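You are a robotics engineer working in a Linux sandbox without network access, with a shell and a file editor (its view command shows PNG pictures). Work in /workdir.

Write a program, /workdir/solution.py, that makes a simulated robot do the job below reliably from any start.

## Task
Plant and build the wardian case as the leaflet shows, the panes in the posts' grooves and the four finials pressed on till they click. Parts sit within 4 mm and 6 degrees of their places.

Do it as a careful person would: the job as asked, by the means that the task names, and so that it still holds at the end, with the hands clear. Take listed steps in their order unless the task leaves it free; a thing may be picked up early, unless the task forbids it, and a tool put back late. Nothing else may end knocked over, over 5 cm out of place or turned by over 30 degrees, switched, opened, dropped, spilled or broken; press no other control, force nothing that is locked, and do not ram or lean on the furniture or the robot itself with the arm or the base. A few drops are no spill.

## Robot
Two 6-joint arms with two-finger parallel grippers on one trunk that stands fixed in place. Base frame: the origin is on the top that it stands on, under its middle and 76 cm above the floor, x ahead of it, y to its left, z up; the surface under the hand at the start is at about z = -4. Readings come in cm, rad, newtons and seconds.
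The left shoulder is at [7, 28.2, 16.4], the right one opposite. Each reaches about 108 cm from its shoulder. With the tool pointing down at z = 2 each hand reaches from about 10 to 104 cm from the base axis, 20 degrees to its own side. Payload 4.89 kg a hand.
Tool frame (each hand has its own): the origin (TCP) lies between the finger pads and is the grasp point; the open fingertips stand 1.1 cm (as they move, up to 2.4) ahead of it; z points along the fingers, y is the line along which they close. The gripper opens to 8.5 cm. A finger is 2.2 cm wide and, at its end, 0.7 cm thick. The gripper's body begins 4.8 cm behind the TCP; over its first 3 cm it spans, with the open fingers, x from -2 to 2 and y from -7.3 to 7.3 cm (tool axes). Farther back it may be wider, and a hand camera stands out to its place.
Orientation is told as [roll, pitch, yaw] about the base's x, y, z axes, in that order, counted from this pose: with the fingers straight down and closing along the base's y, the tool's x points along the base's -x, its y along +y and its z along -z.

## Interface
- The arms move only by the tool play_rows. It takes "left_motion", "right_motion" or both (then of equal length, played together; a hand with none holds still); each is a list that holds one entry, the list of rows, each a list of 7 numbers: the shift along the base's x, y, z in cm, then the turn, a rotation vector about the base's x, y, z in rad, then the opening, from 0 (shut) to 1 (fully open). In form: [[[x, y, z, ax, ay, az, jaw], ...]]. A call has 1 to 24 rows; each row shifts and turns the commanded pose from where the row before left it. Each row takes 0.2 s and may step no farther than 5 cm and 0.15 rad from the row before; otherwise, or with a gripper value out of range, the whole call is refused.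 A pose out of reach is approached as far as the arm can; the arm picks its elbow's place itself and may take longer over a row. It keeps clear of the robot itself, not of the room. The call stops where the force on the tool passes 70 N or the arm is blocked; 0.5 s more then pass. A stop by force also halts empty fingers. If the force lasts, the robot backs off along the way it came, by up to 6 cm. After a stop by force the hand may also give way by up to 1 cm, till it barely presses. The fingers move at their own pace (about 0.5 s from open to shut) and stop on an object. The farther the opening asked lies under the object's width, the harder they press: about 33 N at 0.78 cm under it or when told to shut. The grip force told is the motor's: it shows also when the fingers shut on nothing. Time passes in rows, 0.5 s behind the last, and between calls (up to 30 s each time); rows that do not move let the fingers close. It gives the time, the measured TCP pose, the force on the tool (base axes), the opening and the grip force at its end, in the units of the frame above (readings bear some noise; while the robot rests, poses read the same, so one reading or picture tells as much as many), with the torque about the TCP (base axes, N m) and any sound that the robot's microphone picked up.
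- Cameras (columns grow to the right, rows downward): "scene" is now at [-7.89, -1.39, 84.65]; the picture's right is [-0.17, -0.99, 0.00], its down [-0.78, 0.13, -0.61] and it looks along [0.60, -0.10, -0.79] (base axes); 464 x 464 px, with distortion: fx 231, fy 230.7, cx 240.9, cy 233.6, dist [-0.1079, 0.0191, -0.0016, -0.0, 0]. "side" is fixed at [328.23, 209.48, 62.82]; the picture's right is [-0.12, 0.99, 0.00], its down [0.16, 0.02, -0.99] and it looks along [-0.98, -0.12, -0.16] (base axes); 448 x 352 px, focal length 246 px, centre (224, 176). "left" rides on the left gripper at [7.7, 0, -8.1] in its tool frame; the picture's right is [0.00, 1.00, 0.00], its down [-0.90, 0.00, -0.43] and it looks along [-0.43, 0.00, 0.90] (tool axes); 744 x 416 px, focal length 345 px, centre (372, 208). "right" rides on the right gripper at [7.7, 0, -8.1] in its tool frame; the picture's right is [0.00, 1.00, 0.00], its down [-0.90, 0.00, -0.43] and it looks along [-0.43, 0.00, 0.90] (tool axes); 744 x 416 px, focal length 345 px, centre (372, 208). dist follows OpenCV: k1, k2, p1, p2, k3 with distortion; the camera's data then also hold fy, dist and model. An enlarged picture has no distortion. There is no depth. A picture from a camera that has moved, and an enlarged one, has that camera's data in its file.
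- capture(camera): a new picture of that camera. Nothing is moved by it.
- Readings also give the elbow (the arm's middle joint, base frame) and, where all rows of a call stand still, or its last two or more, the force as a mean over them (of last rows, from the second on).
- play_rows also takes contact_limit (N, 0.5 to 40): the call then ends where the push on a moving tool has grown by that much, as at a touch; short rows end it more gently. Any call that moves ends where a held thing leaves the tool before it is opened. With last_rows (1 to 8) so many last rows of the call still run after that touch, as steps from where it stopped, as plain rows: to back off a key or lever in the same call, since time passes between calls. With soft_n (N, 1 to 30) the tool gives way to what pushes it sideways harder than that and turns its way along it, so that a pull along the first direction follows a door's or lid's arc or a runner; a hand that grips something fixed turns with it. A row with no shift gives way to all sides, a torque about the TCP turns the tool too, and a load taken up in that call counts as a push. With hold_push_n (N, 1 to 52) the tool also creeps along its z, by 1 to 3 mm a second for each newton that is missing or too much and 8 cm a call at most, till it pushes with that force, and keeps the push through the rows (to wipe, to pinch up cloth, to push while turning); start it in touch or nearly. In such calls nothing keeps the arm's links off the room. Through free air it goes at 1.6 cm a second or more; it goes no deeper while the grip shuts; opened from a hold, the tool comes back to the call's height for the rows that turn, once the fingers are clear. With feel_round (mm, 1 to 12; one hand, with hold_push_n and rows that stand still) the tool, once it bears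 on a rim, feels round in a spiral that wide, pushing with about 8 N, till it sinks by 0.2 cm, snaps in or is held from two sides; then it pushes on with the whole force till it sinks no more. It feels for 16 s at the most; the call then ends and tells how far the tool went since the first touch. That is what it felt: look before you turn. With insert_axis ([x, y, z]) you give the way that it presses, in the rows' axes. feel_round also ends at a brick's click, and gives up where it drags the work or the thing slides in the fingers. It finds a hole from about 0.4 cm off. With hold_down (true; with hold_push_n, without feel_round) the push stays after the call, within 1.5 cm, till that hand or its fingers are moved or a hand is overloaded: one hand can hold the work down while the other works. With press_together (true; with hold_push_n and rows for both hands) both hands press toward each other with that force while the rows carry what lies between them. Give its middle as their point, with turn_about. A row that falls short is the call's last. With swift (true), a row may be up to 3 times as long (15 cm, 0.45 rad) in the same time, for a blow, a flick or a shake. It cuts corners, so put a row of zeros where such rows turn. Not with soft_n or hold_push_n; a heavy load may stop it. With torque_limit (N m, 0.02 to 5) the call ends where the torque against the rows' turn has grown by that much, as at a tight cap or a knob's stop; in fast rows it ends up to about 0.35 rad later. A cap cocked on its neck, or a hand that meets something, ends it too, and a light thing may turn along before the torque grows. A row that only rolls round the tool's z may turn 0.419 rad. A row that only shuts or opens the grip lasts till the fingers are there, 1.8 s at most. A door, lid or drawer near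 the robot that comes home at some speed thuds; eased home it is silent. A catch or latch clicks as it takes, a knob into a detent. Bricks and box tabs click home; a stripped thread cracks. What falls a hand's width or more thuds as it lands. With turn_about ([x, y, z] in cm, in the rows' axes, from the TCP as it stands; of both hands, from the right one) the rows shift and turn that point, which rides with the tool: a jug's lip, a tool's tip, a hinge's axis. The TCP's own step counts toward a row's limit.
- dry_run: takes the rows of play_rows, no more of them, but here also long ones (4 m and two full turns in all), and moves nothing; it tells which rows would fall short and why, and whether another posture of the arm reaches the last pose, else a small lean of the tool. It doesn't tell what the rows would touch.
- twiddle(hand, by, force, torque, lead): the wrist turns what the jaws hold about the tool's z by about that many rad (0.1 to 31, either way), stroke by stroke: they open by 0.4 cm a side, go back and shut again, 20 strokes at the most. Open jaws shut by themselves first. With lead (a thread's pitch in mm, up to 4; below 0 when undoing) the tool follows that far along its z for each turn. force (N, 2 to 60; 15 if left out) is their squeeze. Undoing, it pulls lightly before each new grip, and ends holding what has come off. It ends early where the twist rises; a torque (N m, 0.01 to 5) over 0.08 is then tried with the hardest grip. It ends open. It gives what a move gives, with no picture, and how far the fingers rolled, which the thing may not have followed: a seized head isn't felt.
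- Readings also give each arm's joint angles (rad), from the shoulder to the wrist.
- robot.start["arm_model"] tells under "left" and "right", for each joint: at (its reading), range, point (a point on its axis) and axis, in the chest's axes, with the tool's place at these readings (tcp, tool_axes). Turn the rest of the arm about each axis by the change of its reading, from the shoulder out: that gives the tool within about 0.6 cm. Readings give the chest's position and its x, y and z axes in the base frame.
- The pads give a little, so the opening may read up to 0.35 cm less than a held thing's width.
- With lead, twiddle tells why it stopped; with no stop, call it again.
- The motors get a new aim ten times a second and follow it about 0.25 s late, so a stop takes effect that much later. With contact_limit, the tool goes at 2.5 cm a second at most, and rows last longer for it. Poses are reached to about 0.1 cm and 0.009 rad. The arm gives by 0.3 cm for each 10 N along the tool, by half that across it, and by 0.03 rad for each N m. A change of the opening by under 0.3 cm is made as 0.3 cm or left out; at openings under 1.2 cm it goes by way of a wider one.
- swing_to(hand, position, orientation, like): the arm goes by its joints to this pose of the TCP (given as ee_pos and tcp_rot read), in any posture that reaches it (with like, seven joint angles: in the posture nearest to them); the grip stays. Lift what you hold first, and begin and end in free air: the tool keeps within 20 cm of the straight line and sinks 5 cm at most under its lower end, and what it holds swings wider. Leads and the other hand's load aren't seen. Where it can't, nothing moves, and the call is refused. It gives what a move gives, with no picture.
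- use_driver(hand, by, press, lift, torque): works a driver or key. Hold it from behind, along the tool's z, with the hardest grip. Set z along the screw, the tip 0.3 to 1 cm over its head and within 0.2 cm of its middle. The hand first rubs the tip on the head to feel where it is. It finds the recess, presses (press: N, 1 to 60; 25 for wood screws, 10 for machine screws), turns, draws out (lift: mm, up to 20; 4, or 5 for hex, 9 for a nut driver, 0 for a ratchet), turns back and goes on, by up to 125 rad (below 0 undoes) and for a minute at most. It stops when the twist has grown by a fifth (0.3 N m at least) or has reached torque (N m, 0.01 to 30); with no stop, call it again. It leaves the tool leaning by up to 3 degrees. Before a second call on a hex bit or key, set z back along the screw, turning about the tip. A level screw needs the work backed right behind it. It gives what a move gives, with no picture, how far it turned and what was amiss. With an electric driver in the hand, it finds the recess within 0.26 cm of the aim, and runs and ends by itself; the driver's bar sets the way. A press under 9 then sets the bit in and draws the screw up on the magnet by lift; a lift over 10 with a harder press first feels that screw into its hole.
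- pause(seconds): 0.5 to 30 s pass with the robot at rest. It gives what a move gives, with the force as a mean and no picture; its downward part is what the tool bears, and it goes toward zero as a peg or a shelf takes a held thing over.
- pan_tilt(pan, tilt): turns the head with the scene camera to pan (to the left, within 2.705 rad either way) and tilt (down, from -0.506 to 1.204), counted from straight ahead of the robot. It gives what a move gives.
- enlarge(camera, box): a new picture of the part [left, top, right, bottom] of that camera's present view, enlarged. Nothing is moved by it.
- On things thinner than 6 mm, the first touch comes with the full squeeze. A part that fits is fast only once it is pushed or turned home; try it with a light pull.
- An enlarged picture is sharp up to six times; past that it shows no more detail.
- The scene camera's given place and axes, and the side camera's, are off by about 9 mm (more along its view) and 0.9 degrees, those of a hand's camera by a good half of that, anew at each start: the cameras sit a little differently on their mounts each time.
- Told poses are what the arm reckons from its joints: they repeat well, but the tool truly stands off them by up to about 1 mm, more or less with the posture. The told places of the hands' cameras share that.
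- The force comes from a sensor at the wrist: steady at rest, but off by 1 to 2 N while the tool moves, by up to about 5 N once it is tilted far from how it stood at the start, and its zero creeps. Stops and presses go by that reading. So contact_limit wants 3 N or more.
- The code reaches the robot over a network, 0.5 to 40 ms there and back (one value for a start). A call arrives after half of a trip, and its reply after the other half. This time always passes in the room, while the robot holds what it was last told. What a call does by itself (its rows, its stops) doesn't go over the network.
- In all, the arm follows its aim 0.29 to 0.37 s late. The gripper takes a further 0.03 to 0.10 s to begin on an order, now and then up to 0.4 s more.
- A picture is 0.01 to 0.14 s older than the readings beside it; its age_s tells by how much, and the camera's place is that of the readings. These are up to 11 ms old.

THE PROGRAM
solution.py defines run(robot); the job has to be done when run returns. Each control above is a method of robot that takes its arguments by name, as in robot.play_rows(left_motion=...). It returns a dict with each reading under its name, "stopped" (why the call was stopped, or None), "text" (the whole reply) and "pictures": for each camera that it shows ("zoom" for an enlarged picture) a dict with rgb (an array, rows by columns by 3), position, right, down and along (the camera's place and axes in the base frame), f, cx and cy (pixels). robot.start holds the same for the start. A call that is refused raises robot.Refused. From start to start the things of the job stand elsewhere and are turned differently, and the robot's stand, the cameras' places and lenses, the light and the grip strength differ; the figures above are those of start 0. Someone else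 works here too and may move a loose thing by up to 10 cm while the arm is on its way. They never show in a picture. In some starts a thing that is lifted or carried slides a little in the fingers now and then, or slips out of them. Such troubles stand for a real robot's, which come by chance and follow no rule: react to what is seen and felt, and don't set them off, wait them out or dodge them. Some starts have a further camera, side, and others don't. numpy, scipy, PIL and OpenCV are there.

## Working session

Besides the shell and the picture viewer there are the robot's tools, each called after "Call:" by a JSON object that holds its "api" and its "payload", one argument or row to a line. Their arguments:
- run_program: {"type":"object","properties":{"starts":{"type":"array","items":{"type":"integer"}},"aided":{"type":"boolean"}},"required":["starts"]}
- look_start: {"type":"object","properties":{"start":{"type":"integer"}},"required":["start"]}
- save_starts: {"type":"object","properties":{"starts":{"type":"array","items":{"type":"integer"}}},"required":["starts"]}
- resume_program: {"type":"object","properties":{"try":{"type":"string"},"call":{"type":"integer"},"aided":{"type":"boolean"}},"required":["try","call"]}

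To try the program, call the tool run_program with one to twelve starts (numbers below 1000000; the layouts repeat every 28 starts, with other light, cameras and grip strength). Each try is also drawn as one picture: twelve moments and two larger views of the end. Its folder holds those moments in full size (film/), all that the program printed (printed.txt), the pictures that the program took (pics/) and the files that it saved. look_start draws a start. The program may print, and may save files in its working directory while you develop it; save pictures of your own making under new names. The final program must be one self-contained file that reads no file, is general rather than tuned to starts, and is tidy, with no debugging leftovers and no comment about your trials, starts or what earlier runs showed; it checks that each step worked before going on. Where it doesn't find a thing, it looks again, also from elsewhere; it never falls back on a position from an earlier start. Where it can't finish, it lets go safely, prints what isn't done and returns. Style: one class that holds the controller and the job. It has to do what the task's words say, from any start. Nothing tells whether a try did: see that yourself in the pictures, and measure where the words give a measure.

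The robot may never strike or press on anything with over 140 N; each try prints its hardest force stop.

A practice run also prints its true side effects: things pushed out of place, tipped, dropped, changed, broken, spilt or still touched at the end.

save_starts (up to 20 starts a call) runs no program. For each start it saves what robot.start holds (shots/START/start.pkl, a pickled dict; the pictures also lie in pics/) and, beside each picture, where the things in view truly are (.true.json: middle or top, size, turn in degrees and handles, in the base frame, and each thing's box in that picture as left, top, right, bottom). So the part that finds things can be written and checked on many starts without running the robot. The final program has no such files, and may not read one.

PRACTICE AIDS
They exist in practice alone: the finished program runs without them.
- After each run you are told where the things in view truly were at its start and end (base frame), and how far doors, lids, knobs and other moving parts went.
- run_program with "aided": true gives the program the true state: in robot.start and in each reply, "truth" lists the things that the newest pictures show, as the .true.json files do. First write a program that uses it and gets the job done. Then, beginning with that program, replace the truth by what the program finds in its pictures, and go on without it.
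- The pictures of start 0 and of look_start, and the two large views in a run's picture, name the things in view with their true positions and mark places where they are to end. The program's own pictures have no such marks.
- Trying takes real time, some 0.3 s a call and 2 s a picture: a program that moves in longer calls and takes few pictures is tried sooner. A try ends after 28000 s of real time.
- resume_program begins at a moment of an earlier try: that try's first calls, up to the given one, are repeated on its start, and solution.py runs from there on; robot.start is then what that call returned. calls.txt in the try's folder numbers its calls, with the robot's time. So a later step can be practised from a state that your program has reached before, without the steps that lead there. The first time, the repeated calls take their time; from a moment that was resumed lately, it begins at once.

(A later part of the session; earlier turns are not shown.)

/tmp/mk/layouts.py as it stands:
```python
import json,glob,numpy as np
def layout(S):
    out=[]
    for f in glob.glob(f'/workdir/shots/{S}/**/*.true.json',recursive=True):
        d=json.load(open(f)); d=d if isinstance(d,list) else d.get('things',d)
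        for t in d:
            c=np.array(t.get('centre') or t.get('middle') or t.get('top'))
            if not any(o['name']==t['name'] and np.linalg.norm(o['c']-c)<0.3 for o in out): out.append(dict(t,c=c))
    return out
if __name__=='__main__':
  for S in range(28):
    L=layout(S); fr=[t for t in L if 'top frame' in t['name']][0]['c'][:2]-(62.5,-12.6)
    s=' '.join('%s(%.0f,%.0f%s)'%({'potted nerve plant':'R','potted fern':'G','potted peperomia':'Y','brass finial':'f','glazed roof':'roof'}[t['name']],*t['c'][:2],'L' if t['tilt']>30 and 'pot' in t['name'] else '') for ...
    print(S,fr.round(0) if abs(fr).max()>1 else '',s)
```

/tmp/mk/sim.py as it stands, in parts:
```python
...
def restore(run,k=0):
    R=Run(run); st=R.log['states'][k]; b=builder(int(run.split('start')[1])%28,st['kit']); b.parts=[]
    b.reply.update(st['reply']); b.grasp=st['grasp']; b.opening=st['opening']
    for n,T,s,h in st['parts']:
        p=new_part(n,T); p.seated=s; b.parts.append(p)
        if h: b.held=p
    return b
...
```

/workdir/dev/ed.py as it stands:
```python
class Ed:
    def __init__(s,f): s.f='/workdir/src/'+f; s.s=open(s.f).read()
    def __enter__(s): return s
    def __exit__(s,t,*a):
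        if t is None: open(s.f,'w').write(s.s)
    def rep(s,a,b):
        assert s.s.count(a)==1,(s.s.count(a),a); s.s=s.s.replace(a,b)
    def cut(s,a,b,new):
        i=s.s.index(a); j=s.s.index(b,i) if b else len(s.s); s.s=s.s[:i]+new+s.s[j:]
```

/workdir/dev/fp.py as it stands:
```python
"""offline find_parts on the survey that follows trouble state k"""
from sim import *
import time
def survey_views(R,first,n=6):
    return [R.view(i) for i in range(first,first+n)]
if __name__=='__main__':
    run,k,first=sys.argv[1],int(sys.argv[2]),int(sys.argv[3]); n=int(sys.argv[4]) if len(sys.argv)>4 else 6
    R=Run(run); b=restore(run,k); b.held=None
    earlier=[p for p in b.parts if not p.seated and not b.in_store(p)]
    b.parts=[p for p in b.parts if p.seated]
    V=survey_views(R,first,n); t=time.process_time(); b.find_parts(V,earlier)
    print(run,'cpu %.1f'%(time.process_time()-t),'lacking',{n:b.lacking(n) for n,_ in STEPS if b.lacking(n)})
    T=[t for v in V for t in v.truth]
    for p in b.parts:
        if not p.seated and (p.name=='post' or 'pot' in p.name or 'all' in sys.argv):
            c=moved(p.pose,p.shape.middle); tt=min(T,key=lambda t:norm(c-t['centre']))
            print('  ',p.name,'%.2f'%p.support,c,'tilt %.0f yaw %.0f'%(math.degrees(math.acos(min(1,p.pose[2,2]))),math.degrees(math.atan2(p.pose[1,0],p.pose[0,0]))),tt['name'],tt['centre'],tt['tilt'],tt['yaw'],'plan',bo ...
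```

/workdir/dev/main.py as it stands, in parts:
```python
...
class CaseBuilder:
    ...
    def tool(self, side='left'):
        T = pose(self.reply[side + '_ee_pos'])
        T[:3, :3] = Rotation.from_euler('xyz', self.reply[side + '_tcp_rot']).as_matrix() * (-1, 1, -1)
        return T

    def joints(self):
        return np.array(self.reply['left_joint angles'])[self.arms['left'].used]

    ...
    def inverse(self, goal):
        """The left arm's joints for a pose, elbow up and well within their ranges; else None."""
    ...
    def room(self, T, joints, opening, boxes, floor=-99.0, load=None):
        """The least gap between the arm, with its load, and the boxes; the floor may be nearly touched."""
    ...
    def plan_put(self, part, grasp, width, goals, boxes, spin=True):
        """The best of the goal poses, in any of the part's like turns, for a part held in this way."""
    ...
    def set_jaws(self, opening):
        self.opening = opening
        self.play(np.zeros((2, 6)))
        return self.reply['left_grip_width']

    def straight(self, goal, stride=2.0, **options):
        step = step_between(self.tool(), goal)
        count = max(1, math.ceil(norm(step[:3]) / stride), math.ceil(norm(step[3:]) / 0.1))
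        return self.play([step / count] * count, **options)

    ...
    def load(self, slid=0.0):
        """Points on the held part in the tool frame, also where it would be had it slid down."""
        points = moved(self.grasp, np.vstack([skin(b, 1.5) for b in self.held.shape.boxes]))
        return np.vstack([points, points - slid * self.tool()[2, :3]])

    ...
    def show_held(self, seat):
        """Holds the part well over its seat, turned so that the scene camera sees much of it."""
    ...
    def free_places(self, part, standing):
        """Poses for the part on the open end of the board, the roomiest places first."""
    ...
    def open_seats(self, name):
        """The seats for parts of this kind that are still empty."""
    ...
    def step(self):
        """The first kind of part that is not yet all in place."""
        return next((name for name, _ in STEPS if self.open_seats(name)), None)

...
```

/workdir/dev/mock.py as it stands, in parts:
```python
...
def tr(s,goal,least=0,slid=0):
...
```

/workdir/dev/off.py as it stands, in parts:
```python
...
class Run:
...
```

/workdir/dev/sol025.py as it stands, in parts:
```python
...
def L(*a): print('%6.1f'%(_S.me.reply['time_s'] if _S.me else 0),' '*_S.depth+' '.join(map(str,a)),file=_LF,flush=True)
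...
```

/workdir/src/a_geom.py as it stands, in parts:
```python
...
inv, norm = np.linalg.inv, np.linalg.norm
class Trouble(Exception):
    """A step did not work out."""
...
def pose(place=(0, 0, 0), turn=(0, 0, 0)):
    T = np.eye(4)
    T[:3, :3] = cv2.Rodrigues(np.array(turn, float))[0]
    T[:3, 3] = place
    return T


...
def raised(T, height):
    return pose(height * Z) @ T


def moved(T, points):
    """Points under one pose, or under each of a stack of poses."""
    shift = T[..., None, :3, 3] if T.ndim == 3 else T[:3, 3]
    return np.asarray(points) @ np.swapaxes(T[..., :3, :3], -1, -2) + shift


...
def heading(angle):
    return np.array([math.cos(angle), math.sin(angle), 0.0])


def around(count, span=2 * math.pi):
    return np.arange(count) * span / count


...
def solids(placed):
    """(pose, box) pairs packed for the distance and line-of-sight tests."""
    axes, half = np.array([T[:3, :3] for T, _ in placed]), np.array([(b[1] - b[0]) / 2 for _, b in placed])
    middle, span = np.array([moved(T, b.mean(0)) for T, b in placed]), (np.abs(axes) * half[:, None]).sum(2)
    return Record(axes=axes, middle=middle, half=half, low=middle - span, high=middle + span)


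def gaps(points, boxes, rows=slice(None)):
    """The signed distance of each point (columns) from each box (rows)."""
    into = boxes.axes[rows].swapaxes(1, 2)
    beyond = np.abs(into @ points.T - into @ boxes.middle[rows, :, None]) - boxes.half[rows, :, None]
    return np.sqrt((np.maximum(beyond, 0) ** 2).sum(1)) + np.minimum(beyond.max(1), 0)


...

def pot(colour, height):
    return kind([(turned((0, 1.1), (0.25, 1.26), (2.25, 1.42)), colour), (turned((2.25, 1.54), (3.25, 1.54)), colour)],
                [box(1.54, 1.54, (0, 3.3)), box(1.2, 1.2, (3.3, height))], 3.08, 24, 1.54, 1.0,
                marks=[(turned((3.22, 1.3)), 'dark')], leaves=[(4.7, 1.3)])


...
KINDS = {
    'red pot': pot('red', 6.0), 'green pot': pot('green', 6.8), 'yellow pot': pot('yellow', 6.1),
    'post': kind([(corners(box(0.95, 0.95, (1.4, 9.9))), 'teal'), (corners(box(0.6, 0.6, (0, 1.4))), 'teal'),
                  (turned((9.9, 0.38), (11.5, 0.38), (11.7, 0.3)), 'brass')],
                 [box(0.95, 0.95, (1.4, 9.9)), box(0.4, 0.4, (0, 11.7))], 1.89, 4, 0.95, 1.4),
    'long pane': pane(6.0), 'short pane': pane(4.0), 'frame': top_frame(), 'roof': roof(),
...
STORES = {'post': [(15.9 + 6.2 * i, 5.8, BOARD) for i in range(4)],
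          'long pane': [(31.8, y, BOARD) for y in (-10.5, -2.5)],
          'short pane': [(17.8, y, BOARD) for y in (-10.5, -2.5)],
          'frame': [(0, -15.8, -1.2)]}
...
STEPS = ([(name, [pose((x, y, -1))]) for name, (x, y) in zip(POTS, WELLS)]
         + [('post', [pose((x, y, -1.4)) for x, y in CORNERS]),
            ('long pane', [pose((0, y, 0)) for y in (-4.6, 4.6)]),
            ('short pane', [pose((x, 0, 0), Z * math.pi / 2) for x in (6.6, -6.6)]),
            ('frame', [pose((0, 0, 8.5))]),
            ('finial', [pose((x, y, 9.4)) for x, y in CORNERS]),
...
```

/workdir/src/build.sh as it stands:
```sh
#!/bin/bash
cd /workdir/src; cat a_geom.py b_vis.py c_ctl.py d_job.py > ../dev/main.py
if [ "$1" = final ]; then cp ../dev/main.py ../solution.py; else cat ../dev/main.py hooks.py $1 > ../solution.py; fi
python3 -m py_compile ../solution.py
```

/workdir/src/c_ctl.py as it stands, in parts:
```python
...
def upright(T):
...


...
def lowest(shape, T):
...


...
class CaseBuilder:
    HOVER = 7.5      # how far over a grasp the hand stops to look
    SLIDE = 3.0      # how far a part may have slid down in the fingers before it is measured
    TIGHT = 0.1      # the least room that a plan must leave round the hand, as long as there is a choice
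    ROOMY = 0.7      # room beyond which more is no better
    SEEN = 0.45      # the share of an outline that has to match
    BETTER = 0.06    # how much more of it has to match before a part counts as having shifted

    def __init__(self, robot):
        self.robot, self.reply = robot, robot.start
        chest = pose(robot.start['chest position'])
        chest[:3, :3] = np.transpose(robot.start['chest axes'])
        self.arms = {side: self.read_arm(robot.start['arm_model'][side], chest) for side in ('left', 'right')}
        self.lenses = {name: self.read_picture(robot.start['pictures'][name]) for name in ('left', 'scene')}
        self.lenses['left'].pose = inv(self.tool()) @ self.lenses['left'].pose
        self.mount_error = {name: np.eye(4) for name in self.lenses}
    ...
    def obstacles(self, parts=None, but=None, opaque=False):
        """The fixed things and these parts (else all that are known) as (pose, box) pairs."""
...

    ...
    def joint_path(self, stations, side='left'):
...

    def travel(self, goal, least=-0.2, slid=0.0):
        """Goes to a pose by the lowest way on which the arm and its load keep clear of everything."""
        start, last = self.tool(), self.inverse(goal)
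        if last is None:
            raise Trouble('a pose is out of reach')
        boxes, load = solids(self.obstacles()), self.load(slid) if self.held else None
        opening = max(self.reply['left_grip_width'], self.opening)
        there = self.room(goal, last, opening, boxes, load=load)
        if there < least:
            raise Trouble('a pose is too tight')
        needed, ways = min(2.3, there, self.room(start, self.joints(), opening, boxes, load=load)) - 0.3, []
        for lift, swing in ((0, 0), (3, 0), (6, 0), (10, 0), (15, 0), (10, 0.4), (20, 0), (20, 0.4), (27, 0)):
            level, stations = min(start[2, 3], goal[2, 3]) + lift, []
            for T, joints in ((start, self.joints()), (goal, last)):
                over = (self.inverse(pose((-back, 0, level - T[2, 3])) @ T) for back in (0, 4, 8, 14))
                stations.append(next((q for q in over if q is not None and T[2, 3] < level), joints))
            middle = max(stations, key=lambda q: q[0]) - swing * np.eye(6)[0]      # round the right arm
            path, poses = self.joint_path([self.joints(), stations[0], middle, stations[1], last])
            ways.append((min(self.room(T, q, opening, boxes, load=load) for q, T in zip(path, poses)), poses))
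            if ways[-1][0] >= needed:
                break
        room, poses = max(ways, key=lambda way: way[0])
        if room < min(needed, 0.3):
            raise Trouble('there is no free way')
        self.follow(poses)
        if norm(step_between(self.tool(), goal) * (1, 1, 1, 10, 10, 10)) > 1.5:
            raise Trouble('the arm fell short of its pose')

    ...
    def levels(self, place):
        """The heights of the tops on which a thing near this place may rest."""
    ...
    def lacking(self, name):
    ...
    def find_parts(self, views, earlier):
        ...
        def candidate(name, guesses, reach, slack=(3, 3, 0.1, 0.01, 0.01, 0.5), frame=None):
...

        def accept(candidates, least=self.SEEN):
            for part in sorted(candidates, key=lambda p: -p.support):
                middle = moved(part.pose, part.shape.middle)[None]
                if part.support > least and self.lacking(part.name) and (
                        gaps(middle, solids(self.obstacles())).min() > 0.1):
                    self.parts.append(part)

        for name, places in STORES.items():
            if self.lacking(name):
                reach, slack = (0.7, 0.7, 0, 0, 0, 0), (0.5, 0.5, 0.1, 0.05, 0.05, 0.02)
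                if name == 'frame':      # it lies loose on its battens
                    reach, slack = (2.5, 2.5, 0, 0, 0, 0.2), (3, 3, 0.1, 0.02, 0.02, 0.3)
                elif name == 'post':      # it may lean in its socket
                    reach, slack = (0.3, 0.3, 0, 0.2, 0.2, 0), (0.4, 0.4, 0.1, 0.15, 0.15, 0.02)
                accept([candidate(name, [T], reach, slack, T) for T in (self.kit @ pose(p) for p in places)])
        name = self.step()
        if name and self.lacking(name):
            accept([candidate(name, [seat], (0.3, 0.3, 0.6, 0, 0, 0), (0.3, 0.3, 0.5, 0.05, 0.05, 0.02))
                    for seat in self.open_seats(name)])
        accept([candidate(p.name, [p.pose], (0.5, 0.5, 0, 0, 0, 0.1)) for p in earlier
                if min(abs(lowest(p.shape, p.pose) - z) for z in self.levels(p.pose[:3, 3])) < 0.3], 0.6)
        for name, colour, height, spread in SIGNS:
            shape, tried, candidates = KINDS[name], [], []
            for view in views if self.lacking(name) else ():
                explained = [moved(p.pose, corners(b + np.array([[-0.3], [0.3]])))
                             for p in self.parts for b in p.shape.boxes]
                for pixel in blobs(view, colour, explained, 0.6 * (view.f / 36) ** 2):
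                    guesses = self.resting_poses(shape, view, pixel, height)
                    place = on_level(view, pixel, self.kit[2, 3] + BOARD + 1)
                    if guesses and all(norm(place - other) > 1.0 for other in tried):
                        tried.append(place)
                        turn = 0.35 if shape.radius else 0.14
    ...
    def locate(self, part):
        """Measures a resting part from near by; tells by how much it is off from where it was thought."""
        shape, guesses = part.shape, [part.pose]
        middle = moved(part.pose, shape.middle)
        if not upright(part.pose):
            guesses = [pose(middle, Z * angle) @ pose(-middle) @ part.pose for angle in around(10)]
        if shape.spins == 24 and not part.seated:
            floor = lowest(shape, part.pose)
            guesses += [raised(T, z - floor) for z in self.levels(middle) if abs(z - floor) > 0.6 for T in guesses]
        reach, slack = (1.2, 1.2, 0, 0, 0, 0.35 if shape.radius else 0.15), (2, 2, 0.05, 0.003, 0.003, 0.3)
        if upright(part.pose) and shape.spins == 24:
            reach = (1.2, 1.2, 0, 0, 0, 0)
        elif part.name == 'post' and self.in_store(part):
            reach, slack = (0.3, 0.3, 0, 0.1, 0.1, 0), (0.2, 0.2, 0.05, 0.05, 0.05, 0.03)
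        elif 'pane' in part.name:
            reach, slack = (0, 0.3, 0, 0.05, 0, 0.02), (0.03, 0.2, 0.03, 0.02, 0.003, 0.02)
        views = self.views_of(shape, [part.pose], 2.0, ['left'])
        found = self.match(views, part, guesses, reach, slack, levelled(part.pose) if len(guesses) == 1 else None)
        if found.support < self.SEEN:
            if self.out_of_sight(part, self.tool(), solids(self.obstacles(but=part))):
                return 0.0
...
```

```bash
cat /tmp/bash_jobs.1000/d9732edfe2ae/stdout /tmp/bash_jobs.1000/d9732edfe2ae/stderr
```

```text
('green pot', 'candidate', False) 15
    sup [0.24 0.25 0.29 0.75]
    sup [0.24 0.25 0.28 0.76]
    sup [0.09 0.11 0.14 0.74]
    sup [0.12 0.18 0.23 0.72]
('green pot', 'candidate', True) 39
    sup [0.68 0.7  0.75 0.91] xy [0.03 0.07 0.11] z [0.02 0.14] wrong 0
    sup [0.66 0.7  0.74 0.91] xy [0.03 0.08 0.11] z [0.02 0.12] wrong 0
    sup [0.62 0.66 0.73 0.91] xy [0.03 0.08 0.49] z [0.01 1.18] wrong 0
    sup [0.55 0.62 0.69 0.91] xy [0.03 0.1  0.48] z [0.01 1.19] wrong 0
('green pot', 'held', True) 25
    sup [0.66 0.71 0.75 0.82] xy [0.05 0.11 0.14] z [0.03 0.1 ] wrong 0
    sup [0.7  0.75 0.76 0.84] xy [0.05 0.12 0.15] z [0.03 0.17] wrong 0
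    sup [0.69 0.74 0.76 0.83] xy [0.05 0.11 0.15] z [0.05 0.22] wrong 0
    sup [0.71 0.73 0.75 0.83] xy [0.05 0.13 0.16] z [0.06 0.24] wrong 0
('green pot', 'locate', True) 48
    sup [0.65 0.69 0.76 0.83] xy [0.06 0.09 0.14] z [0.04 0.14] wrong 0
    sup [0.61 0.64 0.71 0.8 ] xy [0.06 0.09 0.14] z [0.03 0.14] wrong 0
    sup [0.59 0.62 0.68 0.79] xy [0.06 0.09 0.14] z [0.03 0.14] wrong 0
    sup [0.57 0.58 0.65 0.78] xy [0.06 0.09 0.14] z [0.03 0.14] wrong 0
('green pot', 'look', True) 25
    sup [0.74 0.85 0.88 0.9 ] xy [0.07 0.11 0.12] z [0.08 0.13] wrong 0
    sup [0.74 0.87 0.89 0.91] xy [0.07 0.11 0.11] z [0.06 0.12] wrong 0
    sup [0.72 0.86 0.88 0.9 ] xy [0.07 0.11 0.11] z [0.05 0.12] wrong 0
    sup [0.72 0.84 0.86 0.89] xy [0.07 0.1  0.11] z [0.04 0.11] wrong 0
('red pot', 'candidate', False) 2
    sup [0.22 0.26 0.41 0.6 ]
    sup [0.14 0.19 0.41 0.68]
    sup [0.14 0.19 0.41 0.69]
    sup [0.15 0.21 0.41 0.67]
('red pot', 'candidate', True) 30
    sup [0.6  0.66 0.71 0.87] xy [0.03 0.06 0.09] z [0.03 0.12] wrong 0
    sup [0.69 0.75 0.77 0.87] xy [0.03 0.06 0.34] z [0.02 1.19] wrong 0
    sup [0.68 0.73 0.78 0.87] xy [0.03 0.06 0.33] z [0.02 1.19] wrong 0
    sup [0.67 0.69 0.76 0.87] xy [0.03 0.08 0.31] z [0.02 1.19] wrong 0
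('red pot', 'held', True) 24
    sup [0.66 0.69 0.73 0.81] xy [0.09 0.15 0.2 ] z [0.09 0.18] wrong 0
    sup [0.75 0.82 0.85 0.9 ] xy [0.09 0.13 0.21] z [0.05 0.14] wrong 0
    sup [0.75 0.83 0.86 0.9 ] xy [0.08 0.15 0.21] z [0.06 0.14] wrong 0
    sup [0.74 0.83 0.87 0.89] xy [0.08 0.16 0.22] z [0.06 0.15] wrong 0
('red pot', 'locate', True) 48
    sup [0.59 0.68 0.74 0.82] xy [0.06 0.11 0.26] z [0.04 0.12] wrong 0
    sup [0.59 0.76 0.82 0.9 ] xy [0.06 0.11 0.26] z [0.03 0.12] wrong 0
    sup [0.59 0.76 0.81 0.89] xy [0.06 0.11 0.26] z [0.03 0.12] wrong 0
    sup [0.59 0.74 0.8  0.89] xy [0.06 0.12 0.26] z [0.03 0.12] wrong 0
('red pot', 'look', True) 24
    sup [0.68 0.69 0.73 0.76] xy [0.07 0.12 0.14] z [0.09 0.12] wrong 0
    sup [0.82 0.83 0.85 0.88] xy [0.07 0.12 0.14] z [0.08 0.12] wrong 0
    sup [0.83 0.85 0.86 0.89] xy [0.07 0.12 0.14] z [0.06 0.1 ] wrong 0
    sup [0.82 0.84 0.86 0.88] xy [0.06 0.12 0.13] z [0.05 0.09] wrong 0
('yellow pot', 'candidate', False) 19
    sup [0.23 0.23 0.25 0.37]
    sup [0.23 0.23 0.25 0.37]
    sup [0.22 0.23 0.24 0.37]
    sup [0.23 0.23 0.27 0.37]
('yellow pot', 'candidate', True) 45
    sup [0.39 0.48 0.57 0.65] xy [0.03 0.07 0.18] z [0.03 0.19] wrong 0
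    sup [0.51 0.56 0.69 0.77] xy [0.02 0.05 0.11] z [0.03 0.19] wrong 0
    sup [0.58 0.6  0.72 0.8 ] xy [0.02 0.05 0.11] z [0.02 0.18] wrong 0
    sup [0.57 0.6  0.73 0.8 ] xy [0.02 0.05 0.12] z [0.02 0.17] wrong 0
('yellow pot', 'held', True) 25
    sup [0.6  0.63 0.68 0.72] xy [0.06 0.11 0.16] z [0.07 0.19] wrong 0
    sup [0.7  0.75 0.8  0.85] xy [0.05 0.11 0.17] z [0.07 0.19] wrong 0
    sup [0.71 0.76 0.81 0.86] xy [0.06 0.11 0.16] z [0.06 0.17] wrong 0
    sup [0.74 0.76 0.81 0.85] xy [0.07 0.11 0.18] z [0.06 0.18] wrong 0
('yellow pot', 'locate', False) 3
    sup [0.46 0.46 0.47 0.5 ]
    sup [0.46 0.46 0.47 0.5 ]
    sup [0.46 0.46 0.47 0.5 ]
    sup [0.45 0.45 0.47 0.5 ]
('yellow pot', 'locate', True) 48
    sup [0.54 0.59 0.67 0.76] xy [0.06 0.1  0.13] z [0.04 0.18] wrong 0
    sup [0.61 0.69 0.78 0.86] xy [0.06 0.1  0.13] z [0.04 0.18] wrong 0
    sup [0.63 0.71 0.79 0.88] xy [0.06 0.1  0.13] z [0.04 0.18] wrong 0
    sup [0.64 0.7  0.8  0.87] xy [0.06 0.1  0.13] z [0.04 0.18] wrong 0
('yellow pot', 'look', True) 24
    sup [0.61 0.64 0.66 0.75] xy [0.08 0.11 0.13] z [0.07 0.12] wrong 0
    sup [0.77 0.79 0.84 0.89] xy [0.08 0.11 0.13] z [0.06 0.1 ] wrong 0
    sup [0.82 0.83 0.86 0.89] xy [0.07 0.11 0.13] z [0.06 0.1 ] wrong 0
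    sup [0.84 0.85 0.87 0.89] xy [0.07 0.1  0.13] z [0.05 0.09] wrong 0

real	10m43.146s
user	13m41.554s
sys	0m5.947s
```

```bash
cd /workdir/dev; export OMP_NUM_THREADS=1 OPENBLAS_NUM_THREADS=1; cat > e14.py <<'EOF'
from ed import Ed
with Ed('a_geom.py') as e:
    e.rep("def pot(colour, height):","def pot(colour, height, leaves=()):")
    e.rep("leaves=[(4.7, 1.3)])","leaves=leaves)")
    e.rep("pot('yellow', 6.1),","pot('yellow', 6.1, [(4.7, 1.3)]),")
with Ed('c_ctl.py') as e:
    e.rep('''    SEEN = 0.45      # the share of an outline that has to match
''','''    SEEN = 0.45      # the share of an outline that has to match
    SURE = 0.62      # the share from which no other place is tried for a part
''')
    e.cut("        def accept(candidates, least=self.SEEN):","        name = self.step()",
'''        def accept(candidates, least=self.SEEN):
            for part in sorted(candidates, key=lambda p: -p.support):
                middle = moved(part.pose, part.shape.middle)[None]
                if part.support <= least:
                    doubtful.append(part)
                elif self.lacking(part.name) and gaps(middle, solids(self.obstacles())).min() > 0.1:
                    self.parts.append(part)

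        doubtful = []
        for name in filter(self.lacking, STORES):
            reach, slack, least = (0.7, 0.7, 0, 0, 0, 0), (0.5, 0.5, 0.1, 0.05, 0.05, 0.02), self.SEEN
            if name == 'frame':      # it lies loose on its battens
                reach, slack, least = (2.5, 2.5, 0, 0, 0, 0.2), (3, 3, 0.1, 0.02, 0.02, 0.3), self.SURE
            elif name == 'post':      # it may lean in its socket
                reach, slack, least = (0.3, 0.3, 0, 0.2, 0.2, 0), (0.4, 0.4, 0.1, 0.15, 0.15, 0.02), self.SURE
            places = [self.kit @ pose(place) for place in STORES[name]]
            accept([candidate(name, [T], reach, slack, T) for T in places], least)
''')
    e.rep("for z in self.levels(p.pose[:3, 3])) < 0.3], 0.6)","for z in self.levels(p.pose[:3, 3])) < 0.3], self.SURE)")
    e.rep("            shape, tried, candidates = KINDS[name], [], []\n","            shape, tried, candidates = KINDS[name], [], [p for p in doubtful if p.name == name]\n")
    e.rep('''        if not upright(part.pose):
            guesses = [pose(middle, Z * angle) @ pose(-middle) @ part.pose for angle in around(10)]
        if shape.spins == 24 and not part.seated:
            floor = lowest(shape, part.pose)
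''','''        floor = lowest(shape, part.pose)
        if not upright(part.pose):
            guesses = [pose(middle, Z * angle) @ pose(-middle) @ part.pose for angle in around(10)]
            guesses.append(pose((*middle[:2], floor)))
        if shape.spins == 24:
''')
EOF
python3 e14.py && ../src/build.sh; (python3 fp.py 026_start143 1 57; python3 fp.py 026_start147 2 85) > /tmp/o1 2>&1 & (python3 fp.py 026_start149 2 75; python3 fp.py 026_start151 1 63) > /tmp/o2 2>&1; wait; cat /tmp/o1 /tmp/o2; grep -n "locate(" ../src/*.py; cd ..; python3 dev/lg.py 026_start149 186 275 | cut -c1-200
```

```text
026_start143 cpu 7.0 lacking {}
   post 0.80 [97.03  9.07  6.81] tilt 0 yaw -0 corner post [97.0, 9.0, 3.1] 0 -180.0 plan True
   post 0.85 [88.49  7.04  6.79] tilt 0 yaw 1 corner post [88.4, 7.0, 3.1] 0 180.0 plan True
026_start147 cpu 2.6 lacking {}
   post 0.91 [97.04 10.69  6.77] tilt 10 yaw -0 corner post [97.0, 9.9, 3.0] 10 -180.0 plan True
026_start149 cpu 4.9 lacking {}
   post 0.80 [94.22 11.92  6.7 ] tilt 0 yaw 1 corner post [94.3, 11.9, 3.1] 0 180.0 plan True
026_start151 cpu 5.3 lacking {}
   post 0.80 [94.64  7.54  6.84] tilt 0 yaw 0 corner post [94.5, 7.5, 3.1] 0 180.0 plan True
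../src/c_ctl.py:611:    def locate(self, part):
../src/d_job.py:12:            if self.locate(part) > 0.7:
../src/d_job.py:20:            if touched or self.locate(part) > 0.5:
186.1 TROUBLE seat_one forced drop
186.1 back_off call 89
190.4 survey call 91
206.5 parts [('finial', [73.2, -0.7, -2.1]), ('finial', [42.5, 5.0, -2.1]), ('finial', [28.1, 15.1, -2.2]), ('roof', [30.3, 0.3, 0.7]), ('finial', [38.2, 14.2, -2.1]), ('green pot', [51.2, 16.4, -1.2]
206.5 take call 103 green pot
219 #96 loca green pot 0.80 [172] [51.14 16.41 0.59] yaw -1.7 tilt 0.2 err [-0.11 0.06 0.09] -77.0 0
229 #97 loca green pot 0.68 [184] [51.19 16.33 0.6] yaw -1.8 tilt 0.0 err [-0.06 -0.02 0.1] -77.0 0
230.5 tool [51.15 16.37 1.12] z [-0. 0.01 -1.] x [-1. 0.03 0.] w 3.02 22.4
237 #99 held green pot 0.67/0.69 [184, 127]
237.1 feel_in call 118
246.8 EV 123 row 7 touch w {} [62.31, 8.24, 2.53] F [0.5, 0.1, 1.1] w 3.02
253 #101 look green pot 0.88/0.88 [145, 143]
252.7 set_aside call 128 yellow pot
252.7 take call 128 yellow pot
258 #102 loca yellow pot 0.46 [103] [20.08 8.56 -2.56] yaw -100.3 tilt 90.0 err [0.64 -1.48 -1.56] 26.0 0
262 #103 loca yellow pot 0.47 [109] [20.42 12.73 -2.56] yaw 54.9 tilt 90.0 err [0.97 2.68 -1.56] 26.0 0
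265 #104 loca yellow pot 0.50 [102] [20.95 9.4 -2.57] yaw -53.6 tilt 90.0 err [1.51 -0.64 -1.56] 26.0 0
270 #105 loca yellow pot 0.47 [107] [21.02 8.45 -2.57] yaw -49.4 tilt 90.0 err [1.58 -1.6 -1.56] 26.0 0
270.3 TROUBLE take the yellow pot could not be reached
270.3 back_off call 136
273.6 survey call 138
```

```bash
cd /workdir/dev; export OMP_NUM_THREADS=1 OPENBLAS_NUM_THREADS=1; python3 - <<'EOF'
from off import *
R=Run('026_start149'); print([(i,v['call']) for i,v in enumerate(R.log['views']) if 88<v['call']<104])
EOF
python3 fp.py 026_start149 0 28; cd ..; python3 dev/lg.py 026_start167 q | tail -22 | cut -c1-200
```

```text
[(27, 93), (28, 95), (29, 97), (30, 99), (31, 101), (32, 103)]
026_start149 cpu 9.4 lacking {'yellow pot': 1, 'finial': 1}
   post 0.86 [96.81 13.98  6.72] tilt 1 yaw -1 corner post [97.0, 14.0, 3.1] 0 -180.0 plan True
   post 0.82 [84.44 13.97  6.69] tilt 0 yaw -0 corner post [84.6, 14.0, 3.1] 0 -180.0 plan True
   post 0.78 [78.23 13.95  6.69] tilt 0 yaw -0 corner post [78.4, 14.0, 3.1] 0 -180.0 plan True
   post 0.75 [90.66 13.98  6.69] tilt 0 yaw -0 corner post [90.8, 14.0, 3.1] 0 -180.0 plan True
   green pot 0.79 [51.2  16.42 -1.3 ] tilt 0 yaw 8 potted fern [51.4, 16.4, 0.6] 0 -77.0 plan True
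850.5 feel_in call 502
863.1 EV 508 row 8 touch w {} [53.98, -1.48, 10.85] F [0.6, 0.7, -1.1] w 1.47
882.4 sight_pins call 518
908.2 TROUBLE put there is no free way
908.2 back_off call 534
934.4 sight_pins call 551
953.4 TROUBLE put there is no free way
953.4 back_off call 566
975.2 sight_pins call 582
1003 #236 held finial 0.66/0.84 [55, 45] [68.95 7.54 15.03] yaw 77.9 tilt 1.1 err [-0.01 0. 0.02] 90.0 0
1003.1 feel_in call 598
1015.0 EV 603 row 8 touch w {} [67.92, 9.55, 10.91] F [-0.2, -0.2, -1.8] w 1.47
1037.9 sight_pins call 616
1069.2 feel_in call 634
1079.4 EV 640 row 9 touch w {} [67.22, -2.59, 11.88] F [1.0, 1.1, 0.0] w 1.47
1087.6 EV 646 row 8 touch w {} [67.43, -2.52, 11.02] F [1.3, 1.4, -0.4] w 1.47
1124.7 FORCED DROP roof
1125.9 TROUBLE seat_one forced drop
1125.9 back_off call 671
1166.7 feel_in call 698
1178.4 EV 705 row 8 touch w {} [62.51, 3.22, 15.59] F [-0.3, -0.2, 0.8] w 1.81
1184.2 cpu 150.112483636
```

```bash
cd /workdir/dev; export OMP_NUM_THREADS=1 OPENBLAS_NUM_THREADS=1; python3 fp.py 026_start149 0 27 & python3 - <<'EOF'
from mock import *
b=restore('026_start167',-2); print(b.held.name,b.tool()[:3,3],b.tool()[:3,2],b.grasp[:3,3])
boxes=solids(b.obstacles()); print('room',b.room(b.tool(),b.joints(),1.5,boxes,load=b.load(3)),b.room(b.tool(),b.joints(),1.5,boxes,load=b.load(0)),b.room(b.tool(),b.joints(),1.5,boxes))
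def t(s,goal,least=0,slid=0): tr(s,goal,least,slid)
CaseBuilder.travel=t
seat=b.plan_put(b.held,b.grasp,1.48,b.open_seats('finial'),boxes).seat
b.show_held(seat)
print([(p.name,p.pose[:3,3].round(1)) for p in b.parts if not p.seated])
for h in (0,1,2,3,5,8): print(h,b.room(raised(b.tool(),h),b.inverse(raised(b.tool(),h)),1.5,boxes,load=b.load(3)))
EOF
wait
```

```text
finial [52.04 -8.85  7.53] [ 0.12  0.33 -0.94] [1.   0.01 2.5 ]
room 0.4532245693512049 0.4532245693512049 0.4532245693512049
[('finial', array([52.7, -7.2, -2. ])), ('finial', array([75.7, 13.4, -2.1])), ('roof', array([31. ,  2.9, -2.7]))]
0 0.4532245693512049
1 0.42023055852508584
2 0.387236547698965
3 0.3542425368728459
5 0.3799228825819876
8 1.38283953958363
026_start149 cpu 6.5 lacking {}
   post 0.86 [96.81 13.98  6.72] tilt 1 yaw -1 corner post [97.0, 14.0, 3.1] 0 -180.0 plan True
   post 0.82 [84.44 13.97  6.69] tilt 0 yaw -0 corner post [84.6, 14.0, 3.1] 0 -180.0 plan True
   post 0.78 [78.23 13.95  6.69] tilt 0 yaw -0 corner post [78.4, 14.0, 3.1] 0 -180.0 plan True
   post 0.75 [90.66 13.98  6.69] tilt 0 yaw -0 corner post [90.8, 14.0, 3.1] 0 -180.0 plan True
   yellow pot 0.79 [19.39 10.1  -2.47] tilt 0 yaw 5 potted peperomia [19.6, 10.1, -0.9] 0 26.0 plan True
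   green pot 0.74 [51.24 16.42 -1.22] tilt 0 yaw -3 potted fern [51.4, 16.4, 0.6] 0 -77.0 plan Truestart [ 0.75  0.68  1.36  1.9   1.9  -1.16] [52.04 -8.85  7.53] goal [ 0.01  0.93  0.89  0.81  0.69 -2.69] [70.13  9.4  15.7 ] [-0.54 -0.77 -0.34]
0 1 [ 0.4  2.3 -0.3 -1.  -0.9 -0.7  0.5  2.2  2.5]
6 2 [ 0.4  0.6  2.5  0.4 -0.7 -0.5 -0.4  0.8  2.5  2.5]
15 3 [0.4 0.3 2.5 2.5 2.5 2.5 2.2 2.3 2.5 2.5 2.5 2.5 2.5]
26 3 [ 0.4 -0.1  2.5  2.5  2.5  2.5  2.5  2.5  2.5  2.5  2.5  2.5  2.5  2.5  2.5  2.5]
[[52.0, -9.0, 8.0], [53.0, -9.0, 31.0], [56.0, -1.0, 29.0], [68.0, 8.0, 33.0]]
```

```bash
cd /workdir/dev; export OMP_NUM_THREADS=1 OPENBLAS_NUM_THREADS=1; cat > e15.py <<'EOF'
from ed import Ed
with Ed('c_ctl.py') as e:
    e.cut("            level, stations = min(start[2, 3], goal[2, 3]) + lift, []","            ways.append((min(self.room(T, q, opening",
'''            level = min(start[2, 3], goal[2, 3]) + lift
            up, down = self.way_up(start, self.joints(), level), self.way_up(goal, last, level)
            middle = max(up[-1], down[-1], key=lambda q: q[0]) - swing * np.eye(6)[0]      # round the right arm
            path, poses = self.joint_path([*up, middle, *down[::-1]])
''')
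    e.rep('''    def travel(self, goal, least=-0.2, slid=0.0):
''','''    def way_up(self, T, joints, level):
        """Joint angles on the way straight up from a pose to a level, drawn back where it is out of reach."""
        stations = [joints]
        for height in np.minimum(level - T[2, 3], (6, 99)) if T[2, 3] < level else ():
            over = (self.inverse(pose((-back, 0, height)) @ T) for back in (0, 4, 8, 14))
            stations += itertools.islice((q for q in over if q is not None), 1)
        return stations

    def travel(self, goal, least=-0.2, slid=0.0):
''')
EOF
python3 e15.py && ../src/build.sh; python3 - <<'EOF'
from mock import *
for k in (-2,-3):
    b=restore('026_start167',k); boxes=solids(b.obstacles())
    b.follow=lambda poses: print('path',len(poses))
    seat=b.plan_put(b.held,b.grasp,1.48,b.open_seats('finial'),boxes).seat
    try: b.show_held(seat)
    except Trouble as e: print(e)
EOF
time python3 mock.py "range(28)" "[0]" q check
```

```text
path 25
the arm fell short of its pose
path 24
the arm fell short of its pose
0 of 28 failed
real	7m52.576s
user	11m45.719s
sys	0m8.682s
```

```bash
cd /workdir; grep -h -i "left the tool\|slipped\|thud" runs/0{12,19,20,21,24,25,26}_*/log.txt /dev/null 2>/dev/null | wc -l; for f in runs/0{19,20,21,24,25,26}_*/log.txt; do awk -v f=$f '/take call/{n=$4" "$5} / tool \[/{t=$1; z=$0} /TROUBLE/ && /left the tool|slipped/{print f, n, "dt", $1-t, $3}' $f; done | sed 's/runs.//;s/.log.txt//'; cat dev/slides.py | head -30
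```

```text
37
020_start0 415 finial dt 1.6 seat_one
020_start15 337 finial dt 1.5 set_aside
020_start26 125 finial dt 2.8 set_aside
020_start6 36 finial dt 1.4 set_aside
020_start6 158 finial dt 3 set_aside
020_start9 35 finial dt 5.1 set_aside
020_start9 610 roof dt 2.8 seat_one
021_start16 543 finial dt 8.3 set_aside
021_start18 461 finial dt 5.5 set_aside
024_start1 234 long dt 2.9 seat_one
024_start15 471 finial dt 2.8 seat_one
024_start15 497 finial dt 1.4 seat_one
024_start15 614 roof dt 1.3 seat_one
025_start115 106 post dt 3.8 seat_one
025_start123 141 post dt 3.8 seat_one
026_start145 609 finial dt 3.4 set_aside
026_start162 653 roof dt 3 seat_one
026_start162 726 roof dt 6.9 put
from off import *
import re
for d in sorted(sum([glob.glob('/workdir/runs/%s_start*'%r) for r in sys.argv[1:]],[])):
    n=d.split('/')[-1]; R=Run(n); out=[]; k=0; L=open(d+'/log.txt').read().split('\n'); first=False
    for l in L:
        if re.search(r'\s+tool \[',l): k+=1; first=True; t0=float(l.split()[0])
        m=re.search(r'fit#(\d+) held (.*?) sup (\S+)',l)
        if m and first:
            f=R.fits[int(m[1])]; dz=f['pose'][2,3]-f['guesses'][0][2,3]; first=False
            if dz<-0.3: out.append('%d:%s %.1f'%(k,m[2],dz))
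        if 'left the tool' in l or ('TROUBLE' in l and 'slipped' in l and first): out.append('%d:DROP'%k); first=False
    print(n,'picks',k,out)
```

```bash
cd /workdir/src; cat > x_drop2.py <<'EOF'
_pick=CaseBuilder.pick_up
def pick_up(self,part,goals):
    _pick(self,part,goals)
    if not hasattr(self,'todo'):
        self.rng=np.random.default_rng(int(abs(self.robot.start['pictures']['scene']['rgb'].astype(int).sum()))%100000)
        self.todo=list(self.rng.permutation(['beside','topple','no','no'])); self.todo=[x for t in self.todo for x in ([t] if t=='no' else [t,'no'])]; self.yellow=True
    how=self.todo.pop(0) if part.name=='post' and self.todo else 'no'
    if part.name=='yellow pot' and self.yellow: how='drop'; self.yellow=False
    if how=='no': return
    if how=='beside': self.straight(pose((-self.rng.uniform(0,3),self.rng.uniform(-3,3),0))@self.tool())
    if how=='topple':
        place=self.free_places(part,True)[0][:3,3]
        for _ in range(60):
            a=self.rng.uniform(0,7); T=pose(place-3*heading(a)+1.2*Z,np.cross(Z,heading(a))*0.5)@pose(turn=Z*self.rng.uniform(0,7))
            try: self.travel(raised(T@inv(self.grasp),4),least=0.5,slid=0); self.straight(T@inv(self.grasp),0.5,contact_limit=4); break
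            except Trouble: pass
    L('FORCED DROP',part.name,how); self.held=None; self.set_jaws(self.reply['left_grip_width']+(3 if how=='topple' else 0.4)); self.robot.pause(seconds=1.0)
    raise Trouble('forced drop')
CaseBuilder.pick_up=pick_up
del STEPS[6:]
_lack=CaseBuilder.lacking
FULL={'frame':1,'finial':4,'roof':1}
CaseBuilder.lacking=lambda self,name: FULL[name]-sum(p.name==name for p in self.parts) if name in FULL else _lack(self,name)
EOF
sed -i 's/^del STEPS\[6:\]/_seat=CaseBuilder.seat_one\nCaseBuilder.seat_one=lambda self,name: name in (*POTS,"post") and _seat(self,name)/; /^_lack=/d; /^FULL=/d; /^CaseBuilder.lacking=/d' x_drop2.py; tail -4 x_drop2.py; ./build.sh x_drop2.py
```

```text
    raise Trouble('forced drop')
CaseBuilder.pick_up=pick_up
_seat=CaseBuilder.seat_one
CaseBuilder.seat_one=lambda self,name: name in (*POTS,"post") and _seat(self,name)
```

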